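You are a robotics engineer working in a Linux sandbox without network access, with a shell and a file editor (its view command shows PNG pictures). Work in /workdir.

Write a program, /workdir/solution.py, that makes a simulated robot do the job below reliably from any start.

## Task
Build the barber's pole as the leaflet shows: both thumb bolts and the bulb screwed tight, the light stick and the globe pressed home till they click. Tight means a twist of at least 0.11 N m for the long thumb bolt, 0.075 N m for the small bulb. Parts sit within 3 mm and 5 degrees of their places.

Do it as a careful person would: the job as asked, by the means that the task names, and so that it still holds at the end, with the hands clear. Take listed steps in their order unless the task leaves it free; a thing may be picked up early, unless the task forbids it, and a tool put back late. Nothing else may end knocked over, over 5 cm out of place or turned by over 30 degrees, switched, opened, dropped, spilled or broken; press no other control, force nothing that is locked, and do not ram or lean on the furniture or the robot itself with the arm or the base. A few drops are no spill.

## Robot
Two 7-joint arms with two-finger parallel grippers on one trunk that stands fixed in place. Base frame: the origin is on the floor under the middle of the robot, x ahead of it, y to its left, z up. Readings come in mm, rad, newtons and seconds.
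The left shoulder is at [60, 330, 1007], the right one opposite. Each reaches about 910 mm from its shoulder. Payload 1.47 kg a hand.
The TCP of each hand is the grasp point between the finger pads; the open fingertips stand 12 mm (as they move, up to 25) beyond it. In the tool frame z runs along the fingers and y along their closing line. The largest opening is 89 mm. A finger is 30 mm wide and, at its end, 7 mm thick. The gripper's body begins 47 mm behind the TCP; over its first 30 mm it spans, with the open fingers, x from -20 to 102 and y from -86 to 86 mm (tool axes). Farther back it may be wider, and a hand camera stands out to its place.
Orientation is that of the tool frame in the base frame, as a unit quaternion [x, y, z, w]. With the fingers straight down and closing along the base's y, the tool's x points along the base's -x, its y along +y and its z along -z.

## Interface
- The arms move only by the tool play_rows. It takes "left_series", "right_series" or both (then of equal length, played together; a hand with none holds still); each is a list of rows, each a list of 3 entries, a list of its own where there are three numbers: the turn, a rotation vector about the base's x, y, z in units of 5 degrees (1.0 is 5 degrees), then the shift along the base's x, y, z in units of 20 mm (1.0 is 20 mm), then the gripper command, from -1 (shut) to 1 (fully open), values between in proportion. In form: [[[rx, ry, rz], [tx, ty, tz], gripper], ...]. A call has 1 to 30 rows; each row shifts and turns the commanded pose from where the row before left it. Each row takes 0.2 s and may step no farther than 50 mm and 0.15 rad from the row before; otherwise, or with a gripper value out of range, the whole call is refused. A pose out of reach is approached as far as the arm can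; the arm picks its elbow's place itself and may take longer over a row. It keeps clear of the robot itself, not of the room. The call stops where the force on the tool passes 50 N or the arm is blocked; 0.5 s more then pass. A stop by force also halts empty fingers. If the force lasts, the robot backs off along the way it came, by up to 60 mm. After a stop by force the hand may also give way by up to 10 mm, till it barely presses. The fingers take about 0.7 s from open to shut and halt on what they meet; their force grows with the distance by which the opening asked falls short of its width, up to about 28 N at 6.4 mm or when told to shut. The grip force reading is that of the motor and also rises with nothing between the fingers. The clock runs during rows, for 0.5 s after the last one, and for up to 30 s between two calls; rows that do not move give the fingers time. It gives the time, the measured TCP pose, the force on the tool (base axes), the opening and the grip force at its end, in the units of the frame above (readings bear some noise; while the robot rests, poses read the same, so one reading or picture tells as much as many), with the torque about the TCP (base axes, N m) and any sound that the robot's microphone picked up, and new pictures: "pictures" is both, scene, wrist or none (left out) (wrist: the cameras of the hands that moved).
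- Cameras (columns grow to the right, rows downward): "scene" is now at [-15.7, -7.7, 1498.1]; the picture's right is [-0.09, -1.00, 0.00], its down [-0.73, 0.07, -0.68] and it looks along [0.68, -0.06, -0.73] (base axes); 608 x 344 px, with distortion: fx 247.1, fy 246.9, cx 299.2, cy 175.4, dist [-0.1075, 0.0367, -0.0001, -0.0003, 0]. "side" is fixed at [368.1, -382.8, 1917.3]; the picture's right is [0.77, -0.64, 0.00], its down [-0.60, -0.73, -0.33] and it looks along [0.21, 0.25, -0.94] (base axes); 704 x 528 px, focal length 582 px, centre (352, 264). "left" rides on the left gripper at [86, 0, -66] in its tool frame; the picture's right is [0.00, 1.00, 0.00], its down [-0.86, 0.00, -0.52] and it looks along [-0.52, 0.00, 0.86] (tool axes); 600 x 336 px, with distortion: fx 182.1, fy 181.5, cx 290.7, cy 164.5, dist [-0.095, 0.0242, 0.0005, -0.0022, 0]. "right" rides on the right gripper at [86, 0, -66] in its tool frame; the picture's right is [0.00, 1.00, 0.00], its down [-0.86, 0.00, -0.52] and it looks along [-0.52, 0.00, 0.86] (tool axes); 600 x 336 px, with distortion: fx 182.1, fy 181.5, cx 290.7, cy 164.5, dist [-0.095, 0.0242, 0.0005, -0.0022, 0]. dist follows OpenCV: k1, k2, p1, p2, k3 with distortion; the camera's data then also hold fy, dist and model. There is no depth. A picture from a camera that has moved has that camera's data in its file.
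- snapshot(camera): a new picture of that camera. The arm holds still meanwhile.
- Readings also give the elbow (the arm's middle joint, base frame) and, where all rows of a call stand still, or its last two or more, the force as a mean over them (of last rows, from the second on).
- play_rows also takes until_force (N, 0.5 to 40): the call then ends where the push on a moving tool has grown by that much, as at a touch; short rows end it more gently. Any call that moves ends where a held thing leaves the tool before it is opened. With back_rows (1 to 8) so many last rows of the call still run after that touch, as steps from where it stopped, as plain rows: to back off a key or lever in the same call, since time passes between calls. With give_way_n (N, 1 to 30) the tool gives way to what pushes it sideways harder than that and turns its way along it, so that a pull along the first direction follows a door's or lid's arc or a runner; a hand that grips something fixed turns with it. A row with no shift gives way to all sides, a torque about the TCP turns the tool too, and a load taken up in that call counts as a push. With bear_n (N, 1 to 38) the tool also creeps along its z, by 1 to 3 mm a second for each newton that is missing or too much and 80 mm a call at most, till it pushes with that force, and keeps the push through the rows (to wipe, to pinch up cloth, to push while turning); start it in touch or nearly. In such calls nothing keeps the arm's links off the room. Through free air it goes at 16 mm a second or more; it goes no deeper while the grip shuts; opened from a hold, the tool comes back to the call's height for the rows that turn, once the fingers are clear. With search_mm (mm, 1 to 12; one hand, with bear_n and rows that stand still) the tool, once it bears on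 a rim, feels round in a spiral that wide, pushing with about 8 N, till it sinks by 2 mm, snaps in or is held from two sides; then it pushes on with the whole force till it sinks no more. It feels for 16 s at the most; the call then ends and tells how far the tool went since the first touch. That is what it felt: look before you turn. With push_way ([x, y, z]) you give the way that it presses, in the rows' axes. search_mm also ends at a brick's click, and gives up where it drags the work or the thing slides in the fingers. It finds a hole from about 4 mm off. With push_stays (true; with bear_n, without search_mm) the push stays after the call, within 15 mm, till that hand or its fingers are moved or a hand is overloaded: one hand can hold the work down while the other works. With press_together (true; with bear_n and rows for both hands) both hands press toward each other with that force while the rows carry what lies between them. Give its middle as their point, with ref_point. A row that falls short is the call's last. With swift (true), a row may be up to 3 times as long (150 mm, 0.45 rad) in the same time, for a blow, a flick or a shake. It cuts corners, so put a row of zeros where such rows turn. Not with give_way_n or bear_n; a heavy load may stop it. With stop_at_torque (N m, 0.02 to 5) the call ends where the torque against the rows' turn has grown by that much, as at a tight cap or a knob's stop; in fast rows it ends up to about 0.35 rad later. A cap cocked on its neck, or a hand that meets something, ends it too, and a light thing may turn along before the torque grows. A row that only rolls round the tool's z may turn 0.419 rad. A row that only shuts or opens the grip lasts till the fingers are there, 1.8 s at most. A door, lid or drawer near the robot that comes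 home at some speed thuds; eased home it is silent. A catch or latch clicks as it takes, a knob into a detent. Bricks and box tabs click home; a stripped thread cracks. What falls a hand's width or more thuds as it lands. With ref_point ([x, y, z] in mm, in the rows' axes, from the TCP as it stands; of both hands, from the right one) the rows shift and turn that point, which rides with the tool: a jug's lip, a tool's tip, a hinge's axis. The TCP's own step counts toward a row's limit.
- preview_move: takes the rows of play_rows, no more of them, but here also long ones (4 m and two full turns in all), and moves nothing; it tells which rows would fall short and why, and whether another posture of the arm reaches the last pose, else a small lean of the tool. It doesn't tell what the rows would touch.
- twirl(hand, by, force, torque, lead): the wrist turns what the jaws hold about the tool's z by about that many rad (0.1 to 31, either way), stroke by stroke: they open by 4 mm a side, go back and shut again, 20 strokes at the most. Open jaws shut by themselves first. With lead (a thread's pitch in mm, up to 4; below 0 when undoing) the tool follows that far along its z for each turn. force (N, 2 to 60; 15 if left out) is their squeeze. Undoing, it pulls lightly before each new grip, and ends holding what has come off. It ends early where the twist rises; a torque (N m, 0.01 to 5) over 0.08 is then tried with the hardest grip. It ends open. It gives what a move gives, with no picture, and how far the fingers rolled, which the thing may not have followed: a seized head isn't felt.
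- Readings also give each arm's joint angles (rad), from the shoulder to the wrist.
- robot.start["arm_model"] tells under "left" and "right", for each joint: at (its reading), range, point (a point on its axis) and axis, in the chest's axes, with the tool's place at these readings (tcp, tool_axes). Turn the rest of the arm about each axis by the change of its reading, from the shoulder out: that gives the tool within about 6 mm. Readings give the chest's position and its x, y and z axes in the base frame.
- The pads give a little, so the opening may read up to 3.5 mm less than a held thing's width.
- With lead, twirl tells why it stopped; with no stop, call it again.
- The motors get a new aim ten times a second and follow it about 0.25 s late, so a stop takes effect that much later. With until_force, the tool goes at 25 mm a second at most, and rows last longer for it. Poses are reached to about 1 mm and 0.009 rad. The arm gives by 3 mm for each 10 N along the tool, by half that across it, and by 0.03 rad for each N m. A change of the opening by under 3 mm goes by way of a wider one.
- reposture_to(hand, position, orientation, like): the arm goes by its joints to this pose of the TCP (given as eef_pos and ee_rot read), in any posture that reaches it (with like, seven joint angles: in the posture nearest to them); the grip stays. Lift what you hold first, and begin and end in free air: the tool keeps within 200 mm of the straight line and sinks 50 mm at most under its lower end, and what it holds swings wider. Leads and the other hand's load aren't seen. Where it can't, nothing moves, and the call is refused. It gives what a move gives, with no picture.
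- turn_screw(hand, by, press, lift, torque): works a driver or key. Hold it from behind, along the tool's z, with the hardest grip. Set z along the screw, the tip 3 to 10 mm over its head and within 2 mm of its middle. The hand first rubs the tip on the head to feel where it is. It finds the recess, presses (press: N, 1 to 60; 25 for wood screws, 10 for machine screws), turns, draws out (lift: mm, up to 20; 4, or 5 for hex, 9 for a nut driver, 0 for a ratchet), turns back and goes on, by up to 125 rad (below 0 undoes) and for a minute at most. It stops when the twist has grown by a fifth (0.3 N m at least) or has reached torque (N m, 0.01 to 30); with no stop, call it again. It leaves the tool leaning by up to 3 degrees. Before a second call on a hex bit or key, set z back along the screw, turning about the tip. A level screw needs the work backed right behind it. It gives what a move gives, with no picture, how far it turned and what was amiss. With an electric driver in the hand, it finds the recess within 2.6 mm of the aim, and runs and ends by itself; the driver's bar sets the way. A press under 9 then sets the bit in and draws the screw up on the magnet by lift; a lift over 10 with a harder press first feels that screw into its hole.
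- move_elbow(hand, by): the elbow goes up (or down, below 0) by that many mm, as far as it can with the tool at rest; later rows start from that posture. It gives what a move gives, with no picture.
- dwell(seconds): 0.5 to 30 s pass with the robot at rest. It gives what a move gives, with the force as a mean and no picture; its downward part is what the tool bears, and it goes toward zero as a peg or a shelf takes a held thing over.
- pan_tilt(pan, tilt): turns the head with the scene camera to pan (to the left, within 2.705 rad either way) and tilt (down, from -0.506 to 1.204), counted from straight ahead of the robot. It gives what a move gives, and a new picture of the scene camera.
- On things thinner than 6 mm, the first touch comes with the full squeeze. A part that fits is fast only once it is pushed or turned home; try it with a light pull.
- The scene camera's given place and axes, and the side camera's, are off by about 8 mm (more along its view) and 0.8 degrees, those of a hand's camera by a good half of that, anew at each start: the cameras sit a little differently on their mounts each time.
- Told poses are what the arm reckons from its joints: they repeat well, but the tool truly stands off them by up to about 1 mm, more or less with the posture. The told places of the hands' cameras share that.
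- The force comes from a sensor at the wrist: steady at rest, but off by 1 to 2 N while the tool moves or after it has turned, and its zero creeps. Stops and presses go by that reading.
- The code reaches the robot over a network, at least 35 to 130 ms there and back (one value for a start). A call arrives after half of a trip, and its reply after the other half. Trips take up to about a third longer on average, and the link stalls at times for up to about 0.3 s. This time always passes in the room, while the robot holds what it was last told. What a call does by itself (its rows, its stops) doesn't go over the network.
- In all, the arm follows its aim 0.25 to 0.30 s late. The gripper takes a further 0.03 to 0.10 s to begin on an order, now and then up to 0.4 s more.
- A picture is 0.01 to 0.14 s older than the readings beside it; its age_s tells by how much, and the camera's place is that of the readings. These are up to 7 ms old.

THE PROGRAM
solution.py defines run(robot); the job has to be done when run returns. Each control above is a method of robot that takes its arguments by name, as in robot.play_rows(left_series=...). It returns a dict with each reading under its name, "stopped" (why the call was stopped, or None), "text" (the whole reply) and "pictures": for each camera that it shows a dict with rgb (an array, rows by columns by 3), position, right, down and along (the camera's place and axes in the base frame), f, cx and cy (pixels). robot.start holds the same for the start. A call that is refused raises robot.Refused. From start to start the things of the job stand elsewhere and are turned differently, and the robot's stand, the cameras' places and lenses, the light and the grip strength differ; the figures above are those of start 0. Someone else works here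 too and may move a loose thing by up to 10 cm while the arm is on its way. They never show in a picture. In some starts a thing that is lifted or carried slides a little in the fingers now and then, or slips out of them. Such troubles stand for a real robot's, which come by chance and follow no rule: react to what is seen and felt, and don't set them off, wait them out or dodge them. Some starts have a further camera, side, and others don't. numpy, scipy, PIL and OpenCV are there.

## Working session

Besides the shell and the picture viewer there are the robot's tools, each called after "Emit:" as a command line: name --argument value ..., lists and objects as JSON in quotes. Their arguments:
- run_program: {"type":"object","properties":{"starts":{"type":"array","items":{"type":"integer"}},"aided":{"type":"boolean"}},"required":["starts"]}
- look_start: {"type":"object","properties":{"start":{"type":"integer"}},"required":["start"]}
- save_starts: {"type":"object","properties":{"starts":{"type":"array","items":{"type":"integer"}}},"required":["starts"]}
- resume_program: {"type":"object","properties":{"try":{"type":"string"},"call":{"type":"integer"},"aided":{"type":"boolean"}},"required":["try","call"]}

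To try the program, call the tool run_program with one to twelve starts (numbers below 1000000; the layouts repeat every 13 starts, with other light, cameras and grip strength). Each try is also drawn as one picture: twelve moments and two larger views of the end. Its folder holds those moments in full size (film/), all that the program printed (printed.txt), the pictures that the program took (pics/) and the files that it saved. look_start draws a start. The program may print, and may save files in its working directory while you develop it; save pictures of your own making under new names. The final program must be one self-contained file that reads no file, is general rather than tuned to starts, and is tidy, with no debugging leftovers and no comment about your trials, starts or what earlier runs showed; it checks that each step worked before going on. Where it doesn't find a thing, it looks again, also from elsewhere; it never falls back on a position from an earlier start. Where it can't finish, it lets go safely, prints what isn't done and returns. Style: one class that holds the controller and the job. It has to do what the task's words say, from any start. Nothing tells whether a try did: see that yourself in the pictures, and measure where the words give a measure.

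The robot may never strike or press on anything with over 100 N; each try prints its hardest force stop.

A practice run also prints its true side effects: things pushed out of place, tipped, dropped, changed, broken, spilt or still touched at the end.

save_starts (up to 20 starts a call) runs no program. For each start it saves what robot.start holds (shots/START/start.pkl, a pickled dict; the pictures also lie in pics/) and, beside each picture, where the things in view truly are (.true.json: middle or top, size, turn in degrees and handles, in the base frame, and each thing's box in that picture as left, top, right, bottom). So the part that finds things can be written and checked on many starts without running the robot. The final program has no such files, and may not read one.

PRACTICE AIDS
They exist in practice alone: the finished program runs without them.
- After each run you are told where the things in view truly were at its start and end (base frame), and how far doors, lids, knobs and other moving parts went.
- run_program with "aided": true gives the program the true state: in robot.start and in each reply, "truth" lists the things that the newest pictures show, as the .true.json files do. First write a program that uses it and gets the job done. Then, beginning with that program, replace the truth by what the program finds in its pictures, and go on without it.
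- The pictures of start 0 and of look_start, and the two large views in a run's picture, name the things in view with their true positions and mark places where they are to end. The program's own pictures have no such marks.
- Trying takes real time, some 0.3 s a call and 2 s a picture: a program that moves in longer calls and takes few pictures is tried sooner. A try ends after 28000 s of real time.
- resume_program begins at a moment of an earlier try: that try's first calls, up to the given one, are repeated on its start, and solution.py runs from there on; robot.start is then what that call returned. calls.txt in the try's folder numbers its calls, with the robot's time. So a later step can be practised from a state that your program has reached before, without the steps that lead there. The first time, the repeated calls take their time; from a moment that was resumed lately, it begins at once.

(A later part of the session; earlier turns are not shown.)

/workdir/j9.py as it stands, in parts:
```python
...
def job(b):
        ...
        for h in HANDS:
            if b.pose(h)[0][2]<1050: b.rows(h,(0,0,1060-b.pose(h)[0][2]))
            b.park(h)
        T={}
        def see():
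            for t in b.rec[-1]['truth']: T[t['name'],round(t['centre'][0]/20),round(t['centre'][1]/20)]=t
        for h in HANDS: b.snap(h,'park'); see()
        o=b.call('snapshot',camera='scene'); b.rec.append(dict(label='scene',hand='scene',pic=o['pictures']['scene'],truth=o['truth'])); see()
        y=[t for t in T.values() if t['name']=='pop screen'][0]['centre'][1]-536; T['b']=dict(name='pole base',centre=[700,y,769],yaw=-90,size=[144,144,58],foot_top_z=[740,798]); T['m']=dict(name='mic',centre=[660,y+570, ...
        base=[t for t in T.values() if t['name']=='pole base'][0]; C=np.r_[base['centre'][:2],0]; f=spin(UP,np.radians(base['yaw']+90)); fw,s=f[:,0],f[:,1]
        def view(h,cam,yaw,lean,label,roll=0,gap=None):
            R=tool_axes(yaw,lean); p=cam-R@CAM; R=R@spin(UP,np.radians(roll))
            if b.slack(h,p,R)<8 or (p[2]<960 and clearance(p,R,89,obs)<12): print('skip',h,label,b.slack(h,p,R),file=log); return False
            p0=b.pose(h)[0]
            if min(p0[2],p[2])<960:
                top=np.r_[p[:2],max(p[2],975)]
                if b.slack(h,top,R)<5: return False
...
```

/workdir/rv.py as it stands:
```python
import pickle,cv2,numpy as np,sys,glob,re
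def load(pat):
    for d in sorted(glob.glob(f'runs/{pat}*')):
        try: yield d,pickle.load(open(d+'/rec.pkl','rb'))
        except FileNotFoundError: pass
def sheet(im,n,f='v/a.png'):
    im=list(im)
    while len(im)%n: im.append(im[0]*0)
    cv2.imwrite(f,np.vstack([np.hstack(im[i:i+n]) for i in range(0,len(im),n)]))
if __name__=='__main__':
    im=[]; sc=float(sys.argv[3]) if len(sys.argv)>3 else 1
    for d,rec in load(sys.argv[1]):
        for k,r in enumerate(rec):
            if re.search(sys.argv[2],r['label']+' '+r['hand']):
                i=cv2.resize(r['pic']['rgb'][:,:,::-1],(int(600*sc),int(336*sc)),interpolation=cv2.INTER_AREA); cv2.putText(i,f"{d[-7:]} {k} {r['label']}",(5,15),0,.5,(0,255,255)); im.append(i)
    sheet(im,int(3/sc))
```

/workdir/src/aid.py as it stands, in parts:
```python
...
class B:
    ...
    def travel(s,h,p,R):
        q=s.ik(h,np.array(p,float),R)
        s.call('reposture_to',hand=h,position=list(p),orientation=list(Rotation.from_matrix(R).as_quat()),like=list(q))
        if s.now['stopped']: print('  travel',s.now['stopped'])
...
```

View /workdir/v/a.png

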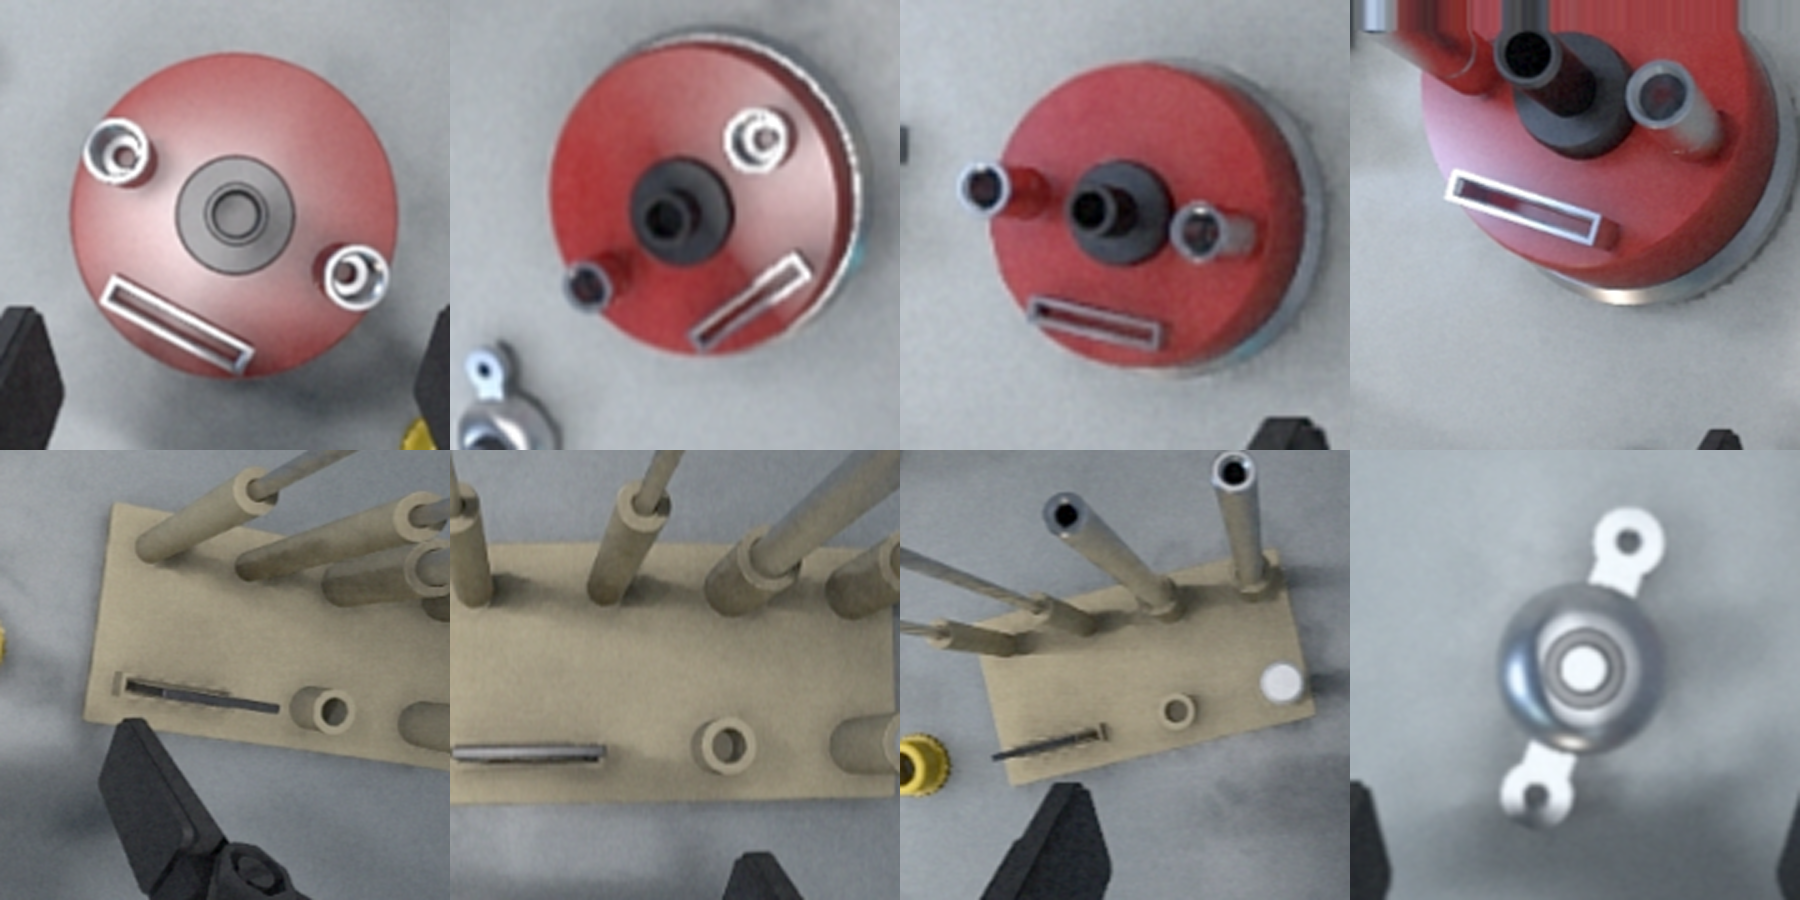

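```bash
mkdir -p /workdir/m && cd /workdir && cat > m/00_head.py <<'EOF'
"""Build the barber's pole: find the parts with the hand cameras and fit them by feel."""
from itertools import product
from types import SimpleNamespace

import cv2
import numpy as np
from scipy.optimize import least_squares
from scipy.spatial.transform import Rotation

HANDS = ('left', 'right')
X, Y, UP = np.eye(3)
EOF
cat > m/01_shapes.py <<'EOF'

# Shapes are lists of solids (kind, x, y, bottom, top, a, b), in mm from the middle of a thing's foot,
# with x toward the back of the table. A rod, glass or ball has radius a and bore b; a box has half sides a and b.
BASE = [('rod', 0, 0, 0, 10, 72, 0), ('rod', 0, 0, 10, 36, 62, 0), ('rod', 0, 0, 36, 43, 22, 0),
        ('rod', 0, 0, 43, 58, 10.5, 7.5), ('rod', 0, 45, 36, 58, 10.5, 7.5), ('rod', 0, -45, 36, 58, 10.5, 7.5),
        ('box', -46, 0, 36, 44, 5, 28), ('box', -46, 0, 36, 44, 2.5, 25.5)]
EOF
cat > m/02_util.py <<'EOF'


def turn(axis, degrees):
    return Rotation.from_rotvec(np.radians(degrees) * np.asarray(axis, float)).as_matrix()


def tool_axes(yaw, lean):
    """Fingers down and leaning toward the heading yaw, with the camera on that side."""
    return turn(UP, yaw) @ turn(Y, -lean) @ np.diag([1.0, -1.0, -1.0])


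def heading(way):
    return float(np.degrees(np.arctan2(way[1], way[0])))


def wrap(degrees, period=360):
    return (degrees + period / 2) % period - period / 2


def norm(vectors):
    return np.linalg.norm(vectors, axis=-1)


def fingertip(gap):
    """How far the fingertips stand beyond the TCP at this opening."""
    return np.sqrt(55 ** 2 - (gap / 2 - 9) ** 2) - 30


def shifted(pose, step):
    """A pose (place, axes) after a shift in mm and a turn in degrees, both in its own axes."""
    place, axes = pose
    return place + axes @ step[:3], axes @ turn(step[3:], 1)


def grid(**spans):
    """All steps within the given (reach, pitch) along x, y, z and about them (a, b, c)."""
    values = [np.arange(-spans[k][0], spans[k][0] + 1e-6, spans[k][1]) if k in spans else [0.0] for k in 'xyzabc']
    return np.array(list(product(*values)))


class PoleBuilder:
EOF
cat > m/30_edges.py <<'EOF'

    # ---------------------------------------------------------------- measuring in a picture

    @staticmethod
    def prepare(hand, picture, gap):
        """A picture with its camera, its slopes and a mask of what the gripper leaves free."""
        rgb = picture['rgb'].astype(np.float32)
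        smooth = cv2.GaussianBlur(rgb, (0, 0), 0.7) / np.percentile(rgb[:220], 70)
        slopes = [cv2.Scharr(smooth, -1, *way, scale=1 / 32) for way in ((1, 0), (0, 1))]
        du, dv = slopes
        power = (du * du + dv * dv).sum(2) + 0.02 ** 2
        grain = np.dstack([(du * du - dv * dv).sum(2), 2 * (du * dv).sum(2)]) / power[..., None]
        return SimpleNamespace(hand=hand, rgb=rgb, slopes=slopes, grain=grain, gap=gap, lens=picture, free=None,
                               told=(np.array(picture['position'], float),
                                     np.array([picture['right'], picture['down'], picture['along']], float).T))

    def camera(self, view):
        return shifted(view.told, self.mount[view.hand][:6])

    def project(self, view, points):
        eye, axes = self.camera(view)
        local = (points - eye) @ axes
        x, y = np.clip(np.moveaxis(local[..., :2] / np.maximum(local[..., 2:], 1), -1, 0), -5, 5)
        k1, k2, p1, p2, k3 = view.lens['dist']
        r2 = x * x + y * y
        radial = 1 + r2 * (k1 + r2 * (k2 + r2 * k3))
        zoom = 1 + self.mount[view.hand][6] / 100
        u = zoom * view.lens['f'] * (x * radial + 2 * p1 * x * y + p2 * (r2 + 2 * x * x)) + view.lens['cx']
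        v = zoom * view.lens['fy'] * (y * radial + 2 * p2 * x * y + p1 * (r2 + 2 * y * y)) + view.lens['cy']
        return np.stack([u, v], -1)

    @staticmethod
    def sample(image, pixels, mode=cv2.INTER_LINEAR):
        """The image at a table of pixels; zero outside it."""
        return cv2.remap(image, pixels.astype(np.float32), None, mode)

    def mask_gripper(self, view, tool, margin):
        place, axes = tool
        free = np.ones(view.rgb.shape[:2], np.float32)
        free[:3] = free[:, :3] = free[:, -3:] = free[int(0.86 * len(free)):] = 0
        inner, tip = view.gap / 2, fingertip(view.gap)
        sections = [(inner, inner + 7, tip, 15), (inner, inner + 13, tip - 36, 15),
                    (inner, inner + 36, tip - 58, 19), (12, 60, -78, 19)]
        for side, k in product((-1, 1), range(3)):
            corners = [(x, side * y, z) for near, far, z, half in sections[k:k + 2]
                       for y in (near, far) for x in (-half, half)]
            pixels = self.project(view, place + np.array(corners) @ axes.T)
            cv2.fillConvexPoly(free, cv2.convexHull(pixels.round().astype(np.int32)), 0)
        view.free = cv2.erode(free, np.ones((2 * margin + 1,) * 2))

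    @staticmethod
    def solid_edges(solid, eye):
        """Points and directions along the rims and flanks of one solid, as seen from eye."""
        kind, x, y, bottom, top, a, b = solid
        middle = np.array([x, y, 0.0])

        def line(start, end):
            count = int(np.clip(norm(end - start) / 4, 1, 20))
            share = (np.arange(count)[:, None] + 0.5) / count
            return start + share * (end - start), np.tile((end - start) / norm(end - start), (count, 1))

        def loop(centre, u, v):
            angle = np.linspace(0, 2 * np.pi, int(np.clip(2.5 * norm(u), 20, 60)), endpoint=False)[:, None]
            return centre + np.cos(angle) * u + np.sin(angle) * v, (np.cos(angle) * v - np.sin(angle) * u) / norm(u)

        if kind == 'box':
            corners = middle + np.array([(a, b, top), (-a, b, top), (-a, -b, top), (a, -b, top)])
            return [line(corners[k - 1], corners[k]) for k in range(4)]
        if kind == 'ball':
            centre, size = middle + UP * (bottom + top) / 2, np.array([a, a, (top - bottom) / 2])
            sight = (eye - centre) / size
            u, v = np.linalg.svd(sight[None])[2][1:] * np.sqrt(max(1 - 1 / (sight @ sight), 0.01))
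            return [loop(centre + size * sight / (sight @ sight), size * u, size * v)]
        edges = [loop(middle + z * UP, r * X, r * Y) for z, r in ((top, a), (top, b), (bottom, a)) if r]
        away = norm((eye - middle)[:2])
        if away > 1.2 * a and top - bottom > 8:
            for side in (-1, 1):
                flank = middle + a * turn(UP, heading(eye - middle) + side * np.degrees(np.arccos(a / away))) @ X
                edges.append(line(flank + bottom * UP, flank + top * UP))
        return edges

    def outline(self, view, shape, pose, behind=()):
        """The visible edges of a shape in its own axes. The solids in behind only hide edges."""
        place, axes = pose
        eye = (self.camera(view)[0] - place) @ axes
        points, ways = map(np.vstack, zip(*(edge for solid in shape for edge in self.solid_edges(solid, eye))))
        sight = eye - points
        sight[np.abs(sight[:, 2]) < 1e-3, 2] = 1e-3
        seen = self.sample(view.free, self.project(view, place + points @ axes.T)[None])[0] > 0.9
        for kind, x, y, bottom, top, a, b in [*shape, *behind]:
            if kind in ('glass', 'box'):
                continue
            inset = (0.3 * (top - bottom), 0.1 * a) if kind == 'ball' else (0.5, 0.3)
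            span = np.sort((np.array([[bottom + inset[0]], [top - inset[0]]]) - points[:, 2]) / sight[:, 2], axis=0)
            span = span.clip(0, 1)
            flat = points[:, :2] - (x, y)
            nearest = np.clip(-(flat * sight[:, :2]).sum(1) / (norm(sight[:, :2]) ** 2 + 1e-9), *span)
            off_axis = norm(flat + np.array([nearest, *span])[..., None] * sight[:, :2])
            seen &= (span[1] <= span[0]) | (off_axis[0] > a - inset[1]) | (off_axis.max(0) < b)
        return points[seen], ways[seen]

    def trace(self, view, points, ways):
        """Pixels of edge points, and the picture's unit normals across the edges."""
        pixels = self.project(view, points)
        along = self.project(view, points + 0.5 * ways) - pixels
        return pixels, along[..., ::-1] * (1, -1) / (norm(along)[..., None] + 1e-9)

    def match(self, view, shape, pose, steps, behind=()):
        """How well the shape's edges lie on the picture's (1 at best) after each of the steps."""
        points, ways = self.outline(view, shape, pose, behind)
        if len(points) < 6:
            return np.zeros(len(steps))
        place, axes = pose
        turns = (axes @ Rotation.from_rotvec(steps[:, 3:], degrees=True).as_matrix()).transpose(0, 2, 1)
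        pixels, normals = self.trace(view, (place + steps[:, :3] @ axes.T)[:, None] + points @ turns, ways @ turns)
        grain = self.sample(view.grain * view.free[..., None], pixels)
        u, v = normals[..., 0], normals[..., 1]
        return (grain[..., 0] * (u * u - v * v) + grain[..., 1] * 2 * u * v).mean(1)

    def search(self, views, shape, pose, *grids, behind=()):
        """The best pose and its score, trying one grid of steps after the other."""
        for steps in grids:
            scores = np.mean([self.match(view, shape, pose, steps, behind) for view in views], axis=0)
            pose = shifted(pose, steps[scores.argmax()])
        return pose, scores.max()

    def edge_marks(self, view, shape, pose, behind=()):
        """For each point of the outline: the nearest edge in the picture, its normal and a weight."""
        points, ways = self.outline(view, shape, pose, behind)
        if not len(points):
            return points, np.zeros((0, 2)), np.zeros((0, 2)), np.zeros(0)
        pixels, normals = self.trace(view, pose[0] + points @ pose[1].T, ways @ pose[1].T)
        across = np.arange(-2.5, 2.6, 0.125)
        path = pixels[:, None] + across[:, None] * normals[:, None]
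        slope = norm(sum(self.sample(view.slopes[k], path, cv2.INTER_CUBIC) * normals[:, k, None, None] for k in (0, 1)))
        slope = cv2.GaussianBlur(slope, (13, 1), 2.5)
        crest = np.zeros(slope.shape, bool)
        crest[:, 2:-2] = (slope[:, 2:-2] >= slope[:, 1:-3]) & (slope[:, 2:-2] >= slope[:, 3:-1])
        best = (crest * slope * np.exp(-0.5 * across ** 2)).argmax(1)
        strength = (crest * slope)[np.arange(len(best)), best]
        return points, pixels + across[best, None] * normals, normals, strength ** 2 / (strength ** 2 + 0.025 ** 2)

    def misses(self, view, marks, pose):
        """Weighted pixel errors of edge marks, with far ones damped."""
        points, pixels, normals, weights = marks
        miss = ((self.project(view, pose[0] + points @ pose[1].T) - pixels) * normals).sum(1)
        return weights * np.sign(miss) * np.sqrt(np.log1p((miss / 0.5) ** 2))

    def refine(self, views, shape, pose, doubt, behind=(), pivot=0.0):
        """Fit the pose to the edges. doubt: its six uncertainties, the turns about a point pivot mm up its axis."""
        doubt = np.array(doubt, float)
        lever = pivot * np.eye(6)[2]

        def posed(step):
            return shifted(shifted(pose, step * doubt + lever), -lever)

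        def errors(step, marks):
            return np.concatenate([step] + [self.misses(v, m, posed(step)) for v, m in zip(views, marks)])

        step = np.zeros(6)
        for _ in range(3):
            marks = [self.edge_marks(view, shape, posed(step), behind) for view in views]
            step = least_squares(errors, step, args=(marks,), max_nfev=8).x
        return posed(step)

    def fit_mount(self, hand, views, base):
        """Find how the hand's camera really sits, and where the base is, from several views of the base."""
        doubt = np.array([4, 4, 6, 0.5, 0.5, 0.5, 0.3])
        marks = []
        for view in views:
            pose, _ = self.search([view], BASE, base, grid(x=(18, 1.5), y=(18, 1.5), z=(12, 6)),
                                  grid(x=(2, 1), y=(2, 1), z=(6, 3), c=(4, 2)))
            marks.append(self.edge_marks(view, BASE, self.refine([view], BASE, pose, (3, 3, 3, 1, 1, 2))))

        def posed(values):
            return shifted(base, np.r_[values[7:10], 0, 0, values[10]])

        def errors(values):
            self.mount[hand] = values[:7] * doubt
            return np.concatenate([values[:7]] + [self.misses(v, m, posed(values)) for v, m in zip(views, marks)])

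        values = least_squares(errors, np.zeros(11)).x
        errors(values)
        marks = [self.edge_marks(view, BASE, posed(values)) for view in views]
        values = least_squares(errors, values).x
        errors(values)
        return posed(values)
EOF
cat > off.py <<'EOF'
import glob,time,sys
from rv import *
exec(compile(''.join(open(f).read() for f in sorted(glob.glob('m/*.py'))),'main','exec'))
np.set_printoptions(precision=2,suppress=True,linewidth=200)
def blank():
    b=PoleBuilder.__new__(PoleBuilder); b.mount={h:np.zeros(7) for h in HANDS}; return b
def mkview(b,r,margin=3):
    v=b.prepare(r['hand'],r['pic'],r['gap']); b.mask_gripper(v,r['pose'],margin); v.label=r['label']; v.tool=r['pose']; return v
def things(rec):
    T={}
    for r in rec[:9]:
        for t in r['truth']: T.setdefault((t['name'],round(t['centre'][0]/9),round(t['centre'][1]/9)),t)
    T=list(T.values())
    if not any(t['name']=='pole base' for t in T): T.append(dict(name='pole base',centre=[700,[t for t in T if t['name']=='pop screen'][0]['centre'][1]-536,769],yaw=-90,foot_top_z=[740,798]))
    return T
def tpose(t): return np.r_[t['centre'][:2],t['foot_top_z'][0]].astype(float),turn(UP,t['yaw']+90)
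def draw(b,v,shape,pose,n=360,behind=(),rad=None,text=''):
    P,_=b.outline(v,shape,pose,behind); u=b.project(v,pose[0]+P@pose[1].T) if len(P) else np.array([[300.,168]]); c=(u.min(0)+u.max(0))/2; rad=rad or int(np.ptp(u,axis=0).max()/2+10)
    i=cv2.getRectSubPix(v.rgb[:,:,::-1].copy(),(2*rad,2*rad),tuple(map(float,c))); i=cv2.resize((255*(i.clip(0,255)/255.)**.75).astype('uint8'),(n,n),interpolation=cv2.INTER_CUBIC)
    for q in (u-c)*n/2/rad+(n-1)/2: cv2.circle(i,tuple((q*16).round().astype(int)),14,(0,255,0),-1,cv2.LINE_AA,4)
    cv2.putText(i,text,(3,12),0,.42,(0,255,255))
    return i
EOF
cat > t1.py <<'EOF'
from off import *
im=[];M={}
for d,rec in load('018'):
    b=blank(); T=things(rec); B=tpose([t for t in T if t['name']=='pole base'][0])
    for h in HANDS:
        V=[mkview(b,r,12) for r in rec if r['hand']==h and r['label'].startswith('cal')]
        if not V: continue
        t=time.time(); p=b.fit_mount(h,V,B); M[d[-2:],h]=(b.mount[h].copy(),p)
        each=np.array([b.refine([v],BASE,p,(3,3,0,0,0,2))[0]-p[0] for v in V])
        print(d[-2:],h[0],len(V),b.mount[h],p[0]-B[0],round(heading(p[1][:,0])-heading(B[1][:,0]),2),'each',norm(each),round(time.time()-t,1))
        if d[-2:]=='18': im+=[draw(b,v,BASE,p) for v in V[:4]+V[-1:]]
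sheet(im,5); pickle.dump(M,open('mounts.pkl','wb'))
EOF
python3 t1.py
```

```text
13 l 7 [ 1.48 -4.55 -5.84 -0.07 -0.34 -0.16 -0.89] [ 0.21  0.09 -1.25] 0.25 each [0.4  0.15 0.15 0.12 0.12 0.01 0.24] 4.4
13 r 7 [-3.11  2.35 -1.25 -0.22 -0.08  0.3  -0.9 ] [-1.22  0.09 -1.43] 0.03 each [0.11 0.19 0.09 0.15 0.19 0.12 0.28] 3.5
14 l 7 [ 2.43 -1.63 -1.6  -0.48 -0.03  0.55 -0.84] [-0.03 -0.58 -0.95] 0.12 each [0.27 0.16 0.2  0.18 0.02 0.11 0.18] 3.5
14 r 7 [ 1.52  0.02 -0.88 -0.26 -0.15 -0.43 -0.66] [ 2.54 -1.12 -0.69] -0.03 each [0.08 0.43 0.79 0.23 0.19 0.17 0.33] 3.6
15 l 7 [-1.79  0.84  8.78 -0.33 -0.06  0.29 -0.88] [ 0.03 -1.63  0.41] -0.27 each [0.56 0.38 0.06 0.16 0.37 0.6  0.26] 4.7
15 r 7 [-0.46  0.42 13.53 -0.1   0.    0.34 -0.74] [-0.98 -0.93 -0.94] -0.25 each [0.14 0.11 0.07 0.07 0.04 0.11 0.1 ] 4.7
16 l 7 [-2.31 -1.81 -1.61 -0.5  -0.35  0.03 -0.45] [ 0.2  -0.31 -0.4 ] -0.17 each [0.4  0.02 0.03 0.26 0.29 0.56 0.01] 4.0
16 r 7 [-0.89 -0.74 -2.2  -0.67  0.45 -0.27 -0.61] [-0.22 -1.79  0.  ] -0.27 each [0.33 0.39 0.2  0.15 0.21 0.27 0.03] 3.5
17 r 7 [ 1.42  2.29 -2.61 -0.37 -0.28  0.51 -0.39] [ 0.34  2.3  -1.82] -0.47 each [0.08 0.37 0.72 0.27 0.15 0.56 0.08] 3.5
18 l 7 [-4.18  1.21 -6.41 -0.29  0.32 -0.18 -0.32] [-0.12  0.22 -0.02] 0.01 each [0.5  0.27 0.23 0.32 0.37 0.47 0.22] 3.6
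18 r 7 [-4.47  2.87  4.78 -0.5   0.16  0.01 -0.69] [-0.43  0.18  0.61] 0.08 each [0.73 0.1  0.28 0.13 0.2  0.61 0.29] 3.6
19 l 7 [ 2.91  0.83  1.69 -0.37 -0.22 -0.26 -0.64] [ 0.69  0.12 -0.96] -0.16 each [0.31 0.15 0.18 0.1  0.08 0.05 0.24] 4.3
19 r 7 [ 0.18 -4.72  8.99 -0.66  0.13  0.2  -0.62] [-1.01 -0.75 -0.81] -0.48 each [0.36 0.22 0.24 0.03 0.11 0.17 0.08] 4.4
20 l 7 [-5.55 -1.56  2.74  0.21 -0.44  0.06 -0.23] [ 0.21  0.18 -0.05] 0.19 each [1.   0.24 0.15 0.13 0.14 0.12 0.17] 4.1
20 r 7 [-2.64 -2.65  4.62 -0.63  0.02 -0.2  -0.78] [ 1.15  1.2  -1.9 ] 0.09 each [0.61 0.22 0.47 0.09 0.19 0.35 0.16] 3.7
21 l 7 [-3.84 -5.71  2.17 -0.25 -0.02  0.01 -0.89] [-0.38  0.19 -0.83] -0.01 each [0.5  0.1  0.15 0.04 0.07 0.15 0.12] 4.4
21 r 7 [-0.32  0.03  0.92 -0.19  0.02  0.34 -0.75] [ 0.58 -0.47 -1.47] -0.21 each [0.31 0.24 0.28 0.24 0.13 0.29 0.16] 4.5
22 l 7 [ 3.68 -0.5  -0.44  0.39  0.43 -0.02 -0.62] [-0.56 -0.53 -0.64] -0.2 each [0.32 0.26 0.17 0.07 0.08 0.15 0.21] 3.6
22 r 7 [ 2.82 -3.72  4.5  -0.12  0.34 -0.43 -0.92] [-1.14  0.45 -0.45] -0.16 each [0.05 0.13 0.14 0.08 0.11 0.08 0.09] 5.5
23 l 7 [-0.83  0.46  2.59 -0.51 -0.03 -0.56 -0.14] [-0.9   0.82 -0.67] 0.3 each [0.42 0.3  1.   0.42 0.53 0.2  0.46] 4.2
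23 r 7 [-1.51 -0.91  4.9  -0.8   0.29 -0.06 -0.85] [ 1.46  0.51 -1.06] -0.31 each [0.24 0.12 0.36 0.07 0.12 0.2  0.19] 3.7
24 l 7 [ 2.08  2.03  0.52 -0.19  0.1   0.53 -0.36] [-0.35  0.07 -0.86] -0.36 each [0.37 0.35 0.24 0.17 0.04 0.21 0.22] 4.3
24 r 7 [ 5.43 -0.8   2.05 -0.53  0.05 -0.64  0.05] [ 0.57  1.59 -1.76] 0.3 each [0.26 0.29 0.26 0.07 0.18 0.3  0.24] 4.8
25 l 7 [-3.59 -1.88  8.44 -0.53  0.54  0.   -0.2 ] [ 0.62  0.86 -0.38] -0.02 each [0.47 0.19 0.17 0.24 0.08 0.15 0.04] 4.9
25 r 7 [-0.87 -0.16 -1.07 -0.18  0.38  0.33 -0.72] [ 1.44  0.49 -0.97] 0.02 each [0.13 0.37 0.3  0.08 0.23 0.26 0.36] 4.7
```

View /workdir/v/a.png

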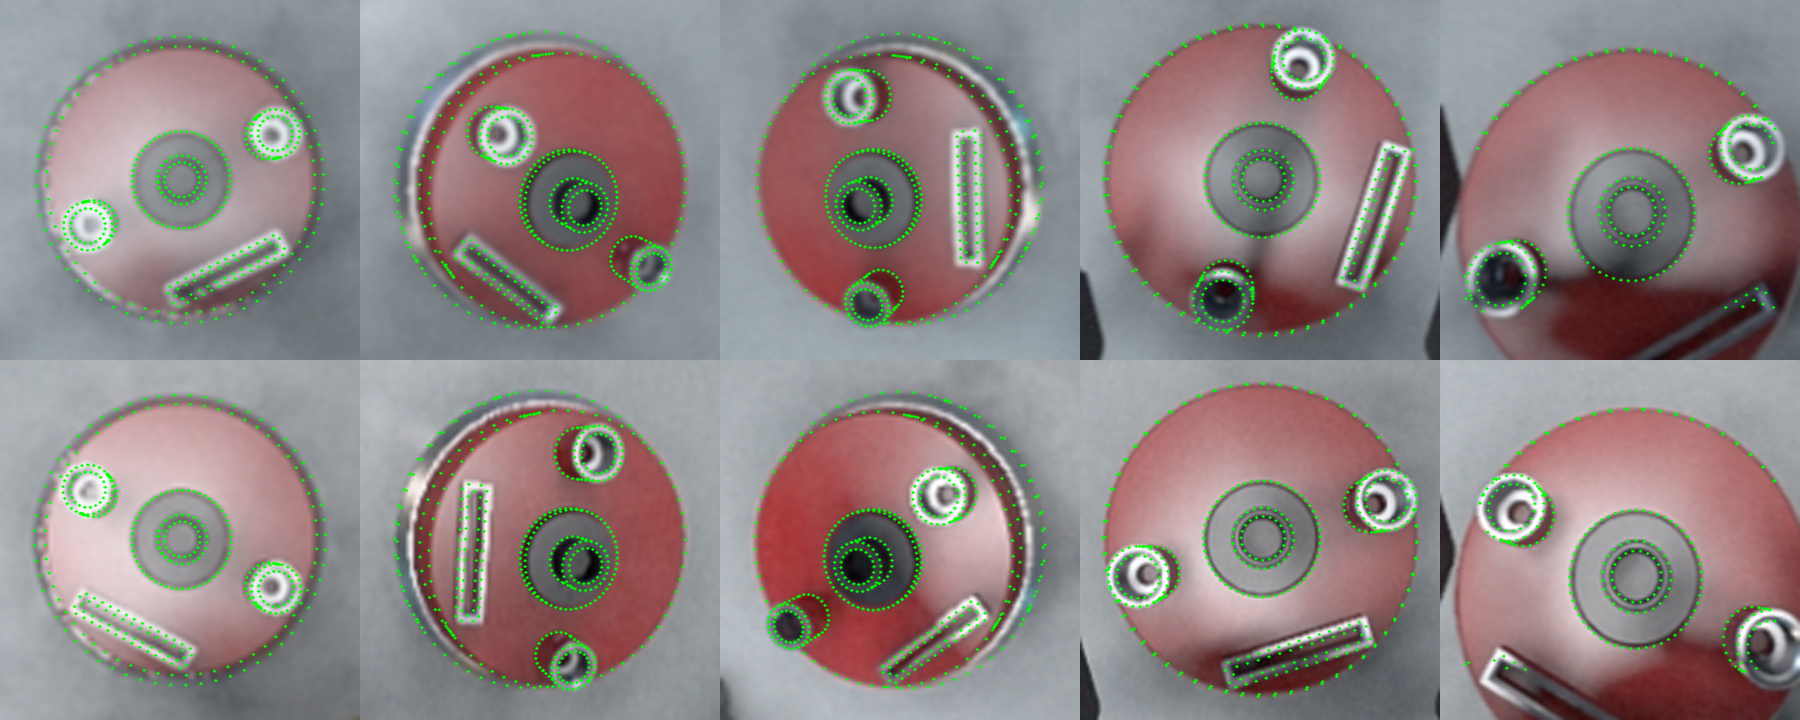

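```bash
cd /workdir && cat >> off.py <<'EOF'
def rims(items,shape,behind=()):
    """items: (b,view,pose)"""
    G={}
    for b,v,pose in items:
        P,U,N,W=b.edge_marks(v,shape,pose,behind)
        if not len(P): continue
        eye=(b.camera(v)[0]-pose[0])@pose[1]; f=lambda Q:b.project(v,pose[0]+Q@pose[1].T)
        for i,s in enumerate(shape):
            for j,(Q,T) in enumerate(b.solid_edges(s,eye)):
                k=norm(P[:,None]-Q).min(1)<1e-6
                if not k.any(): continue
                out=(P[k]-(s[1],s[2],0))*(1,1,0)
                if s[0]=='box': out=out-np.outer(out@T[0],T[0])
                out/=norm(out)[:,None]; u=f(P[k])
                G.setdefault((i,min(j,2+bool(s[6])) if s[0]!='box' else j),[]).append(np.c_[((U[k]-u)*N[k]).sum(1),((f(P[k]+out)-u)*N[k]).sum(1),((f(P[k]+UP)-u)*N[k]).sum(1),W[k]])
    for (i,j),g in sorted(G.items()):
        g=np.vstack(g); x=np.zeros(2); r=0
        for _ in range(8):
            w=g[:,3]/np.sqrt(1+((g[:,0]-g[:,1:3]@x)/.6)**2); A=g[:,1:3]*w[:,None]; x=np.linalg.solve(A.T@A+np.eye(2)*.5,A.T@(g[:,0]*w))
            w1=g[:,3]**2/(1+((g[:,0]-g[:,1]*r)/.6)**2); r=(w1*g[:,0]*g[:,1]).sum()/(w1*g[:,1]**2).sum()
        print('  ',shape[i],j,'n',len(g),'dr,dz',x,'dr %.2f w %.2f mad %.2f'%(r,g[:,3].mean(),np.median(np.abs(g[:,0]-g[:,1:3]@x))))
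EOF
python3 - <<'EOF'
s=open('m/01_shapes.py').read()
s=s.replace("('rod', 0, 0, 0, 10, 72, 0), ('rod', 0, 0, 10, 36, 62, 0)","('rod', 0, 0, 10, 36, 62, 0)")
open('m/01_shapes.py','w').write(s)
s=open('m/30_edges.py').read()
s=s.replace("0.5, 0.5, 0.5, 0.3]","0.5, 0.5, 0.5, 0.001]")
open('m/30_edges.py','w').write(s)
EOF
cat > t1.py <<'EOF'
from off import *
M={};it=[];S=[]
for d,rec in load('018'):
    b=blank(); T=things(rec); B=tpose([t for t in T if t['name']=='pole base'][0])
    for h in HANDS:
        V=[mkview(b,r,12) for r in rec if r['hand']==h and r['label'].startswith('cal')]
        if not V: continue
        p=b.fit_mount(h,V,B); M[d[-2:],h]=(b.mount[h].copy(),p)
        each=np.array([b.refine([v],BASE,p,(3,3,0,0,0,2))[0]-p[0] for v in V])
        S.append(np.r_[b.mount[h],p[0]-B[0],heading(p[1][:,0])-heading(B[1][:,0]),norm(each).mean()])
        if int(d[-2:])%2: it+=[(b,v,p) for v in V]
print(np.mean(S,0),np.std(S,0),sep='\n'); rims(it,BASE); pickle.dump(M,open('mounts.pkl','wb'))
EOF
python3 t1.py
```

```text
[-0.54 -0.65  0.83 -0.32  0.06  0.02 -0.    0.06  0.07 -0.31 -0.09  0.27]
[2.81 2.16 4.57 0.28 0.26 0.34 0.   0.88 0.92 0.58 0.23 0.09]
   ('rod', 0, 0, 10, 36, 62, 0) 0 n 4779 dr,dz [-0.61  1.87] dr 0.04 w 0.97 mad 0.44
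   ('rod', 0, 0, 10, 36, 62, 0) 1 n 525 dr,dz [2.01 1.36] dr 1.87 w 0.99 mad 0.24
   ('rod', 0, 0, 10, 36, 62, 0) 2 n 312 dr,dz [1.9 0. ] dr 1.92 w 0.99 mad 0.39
   ('rod', 0, 0, 36, 43, 22, 0) 0 n 4984 dr,dz [ 0.41 -3.42] dr -0.03 w 0.98 mad 0.16
   ('rod', 0, 0, 36, 43, 22, 0) 1 n 704 dr,dz [0.29 2.13] dr -0.14 w 0.98 mad 0.13
   ('rod', 0, 0, 43, 58, 10.5, 7.5) 0 n 2366 dr,dz [0.2  1.31] dr 0.27 w 0.90 mad 0.27
   ('rod', 0, 0, 43, 58, 10.5, 7.5) 1 n 1820 dr,dz [ 0.6 -2.4] dr 0.41 w 0.97 mad 0.48
   ('rod', 0, 0, 43, 58, 10.5, 7.5) 2 n 392 dr,dz [0.18 2.51] dr -0.36 w 0.95 mad 0.17
   ('rod', 0, 0, 43, 58, 10.5, 7.5) 3 n 156 dr,dz [0.36 0.  ] dr 0.36 w 0.78 mad 0.26
   ('rod', 0, 45, 36, 58, 10.5, 7.5) 0 n 2234 dr,dz [ 0.44 -0.63] dr 0.43 w 0.98 mad 0.30
   ('rod', 0, 45, 36, 58, 10.5, 7.5) 1 n 1742 dr,dz [0.38 0.32] dr 0.42 w 0.97 mad 0.54
   ('rod', 0, 45, 36, 58, 10.5, 7.5) 2 n 1204 dr,dz [ 0.08 -1.29] dr 0.28 w 0.96 mad 0.35
   ('rod', 0, 45, 36, 58, 10.5, 7.5) 3 n 880 dr,dz [ 0. -0.] dr 0.00 w 0.98 mad 0.49
   ('rod', 0, -45, 36, 58, 10.5, 7.5) 0 n 2218 dr,dz [ 0.45 -0.43] dr 0.45 w 0.99 mad 0.24
   ('rod', 0, -45, 36, 58, 10.5, 7.5) 1 n 1744 dr,dz [ 0.32 -0.41] dr 0.29 w 0.95 mad 0.67
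   ('rod', 0, -45, 36, 58, 10.5, 7.5) 2 n 1217 dr,dz [ 0.2  -0.17] dr 0.23 w 0.97 mad 0.30
   ('rod', 0, -45, 36, 58, 10.5, 7.5) 3 n 887 dr,dz [ 0.09 -0.  ] dr 0.09 w 0.99 mad 0.39
   ('box', -46, 0, 36, 44, 5, 28) 0 n 1109 dr,dz [-0.99  0.17] dr -1.02 w 1.00 mad 0.32
   ('box', -46, 0, 36, 44, 5, 28) 1 n 159 dr,dz [0.72 0.82] dr 0.83 w 0.97 mad 0.23
   ('box', -46, 0, 36, 44, 5, 28) 2 n 1093 dr,dz [0.01 0.69] dr 0.17 w 0.99 mad 0.28
   ('box', -46, 0, 36, 44, 5, 28) 3 n 161 dr,dz [0.95 0.62] dr 1.05 w 1.00 mad 0.26
   ('box', -46, 0, 36, 44, 2.5, 25.5) 0 n 943 dr,dz [1.34 0.16] dr 1.31 w 1.00 mad 0.30
   ('box', -46, 0, 36, 44, 2.5, 25.5) 1 n 79 dr,dz [0.15 1.06] dr 0.29 w 0.99 mad 0.30
   ('box', -46, 0, 36, 44, 2.5, 25.5) 2 n 937 dr,dz [-0.92  2.04] dr -0.51 w 0.99 mad 0.23
   ('box', -46, 0, 36, 44, 2.5, 25.5) 3 n 80 dr,dz [0.1 0.1] dr 0.11 w 1.00 mad 0.42
```

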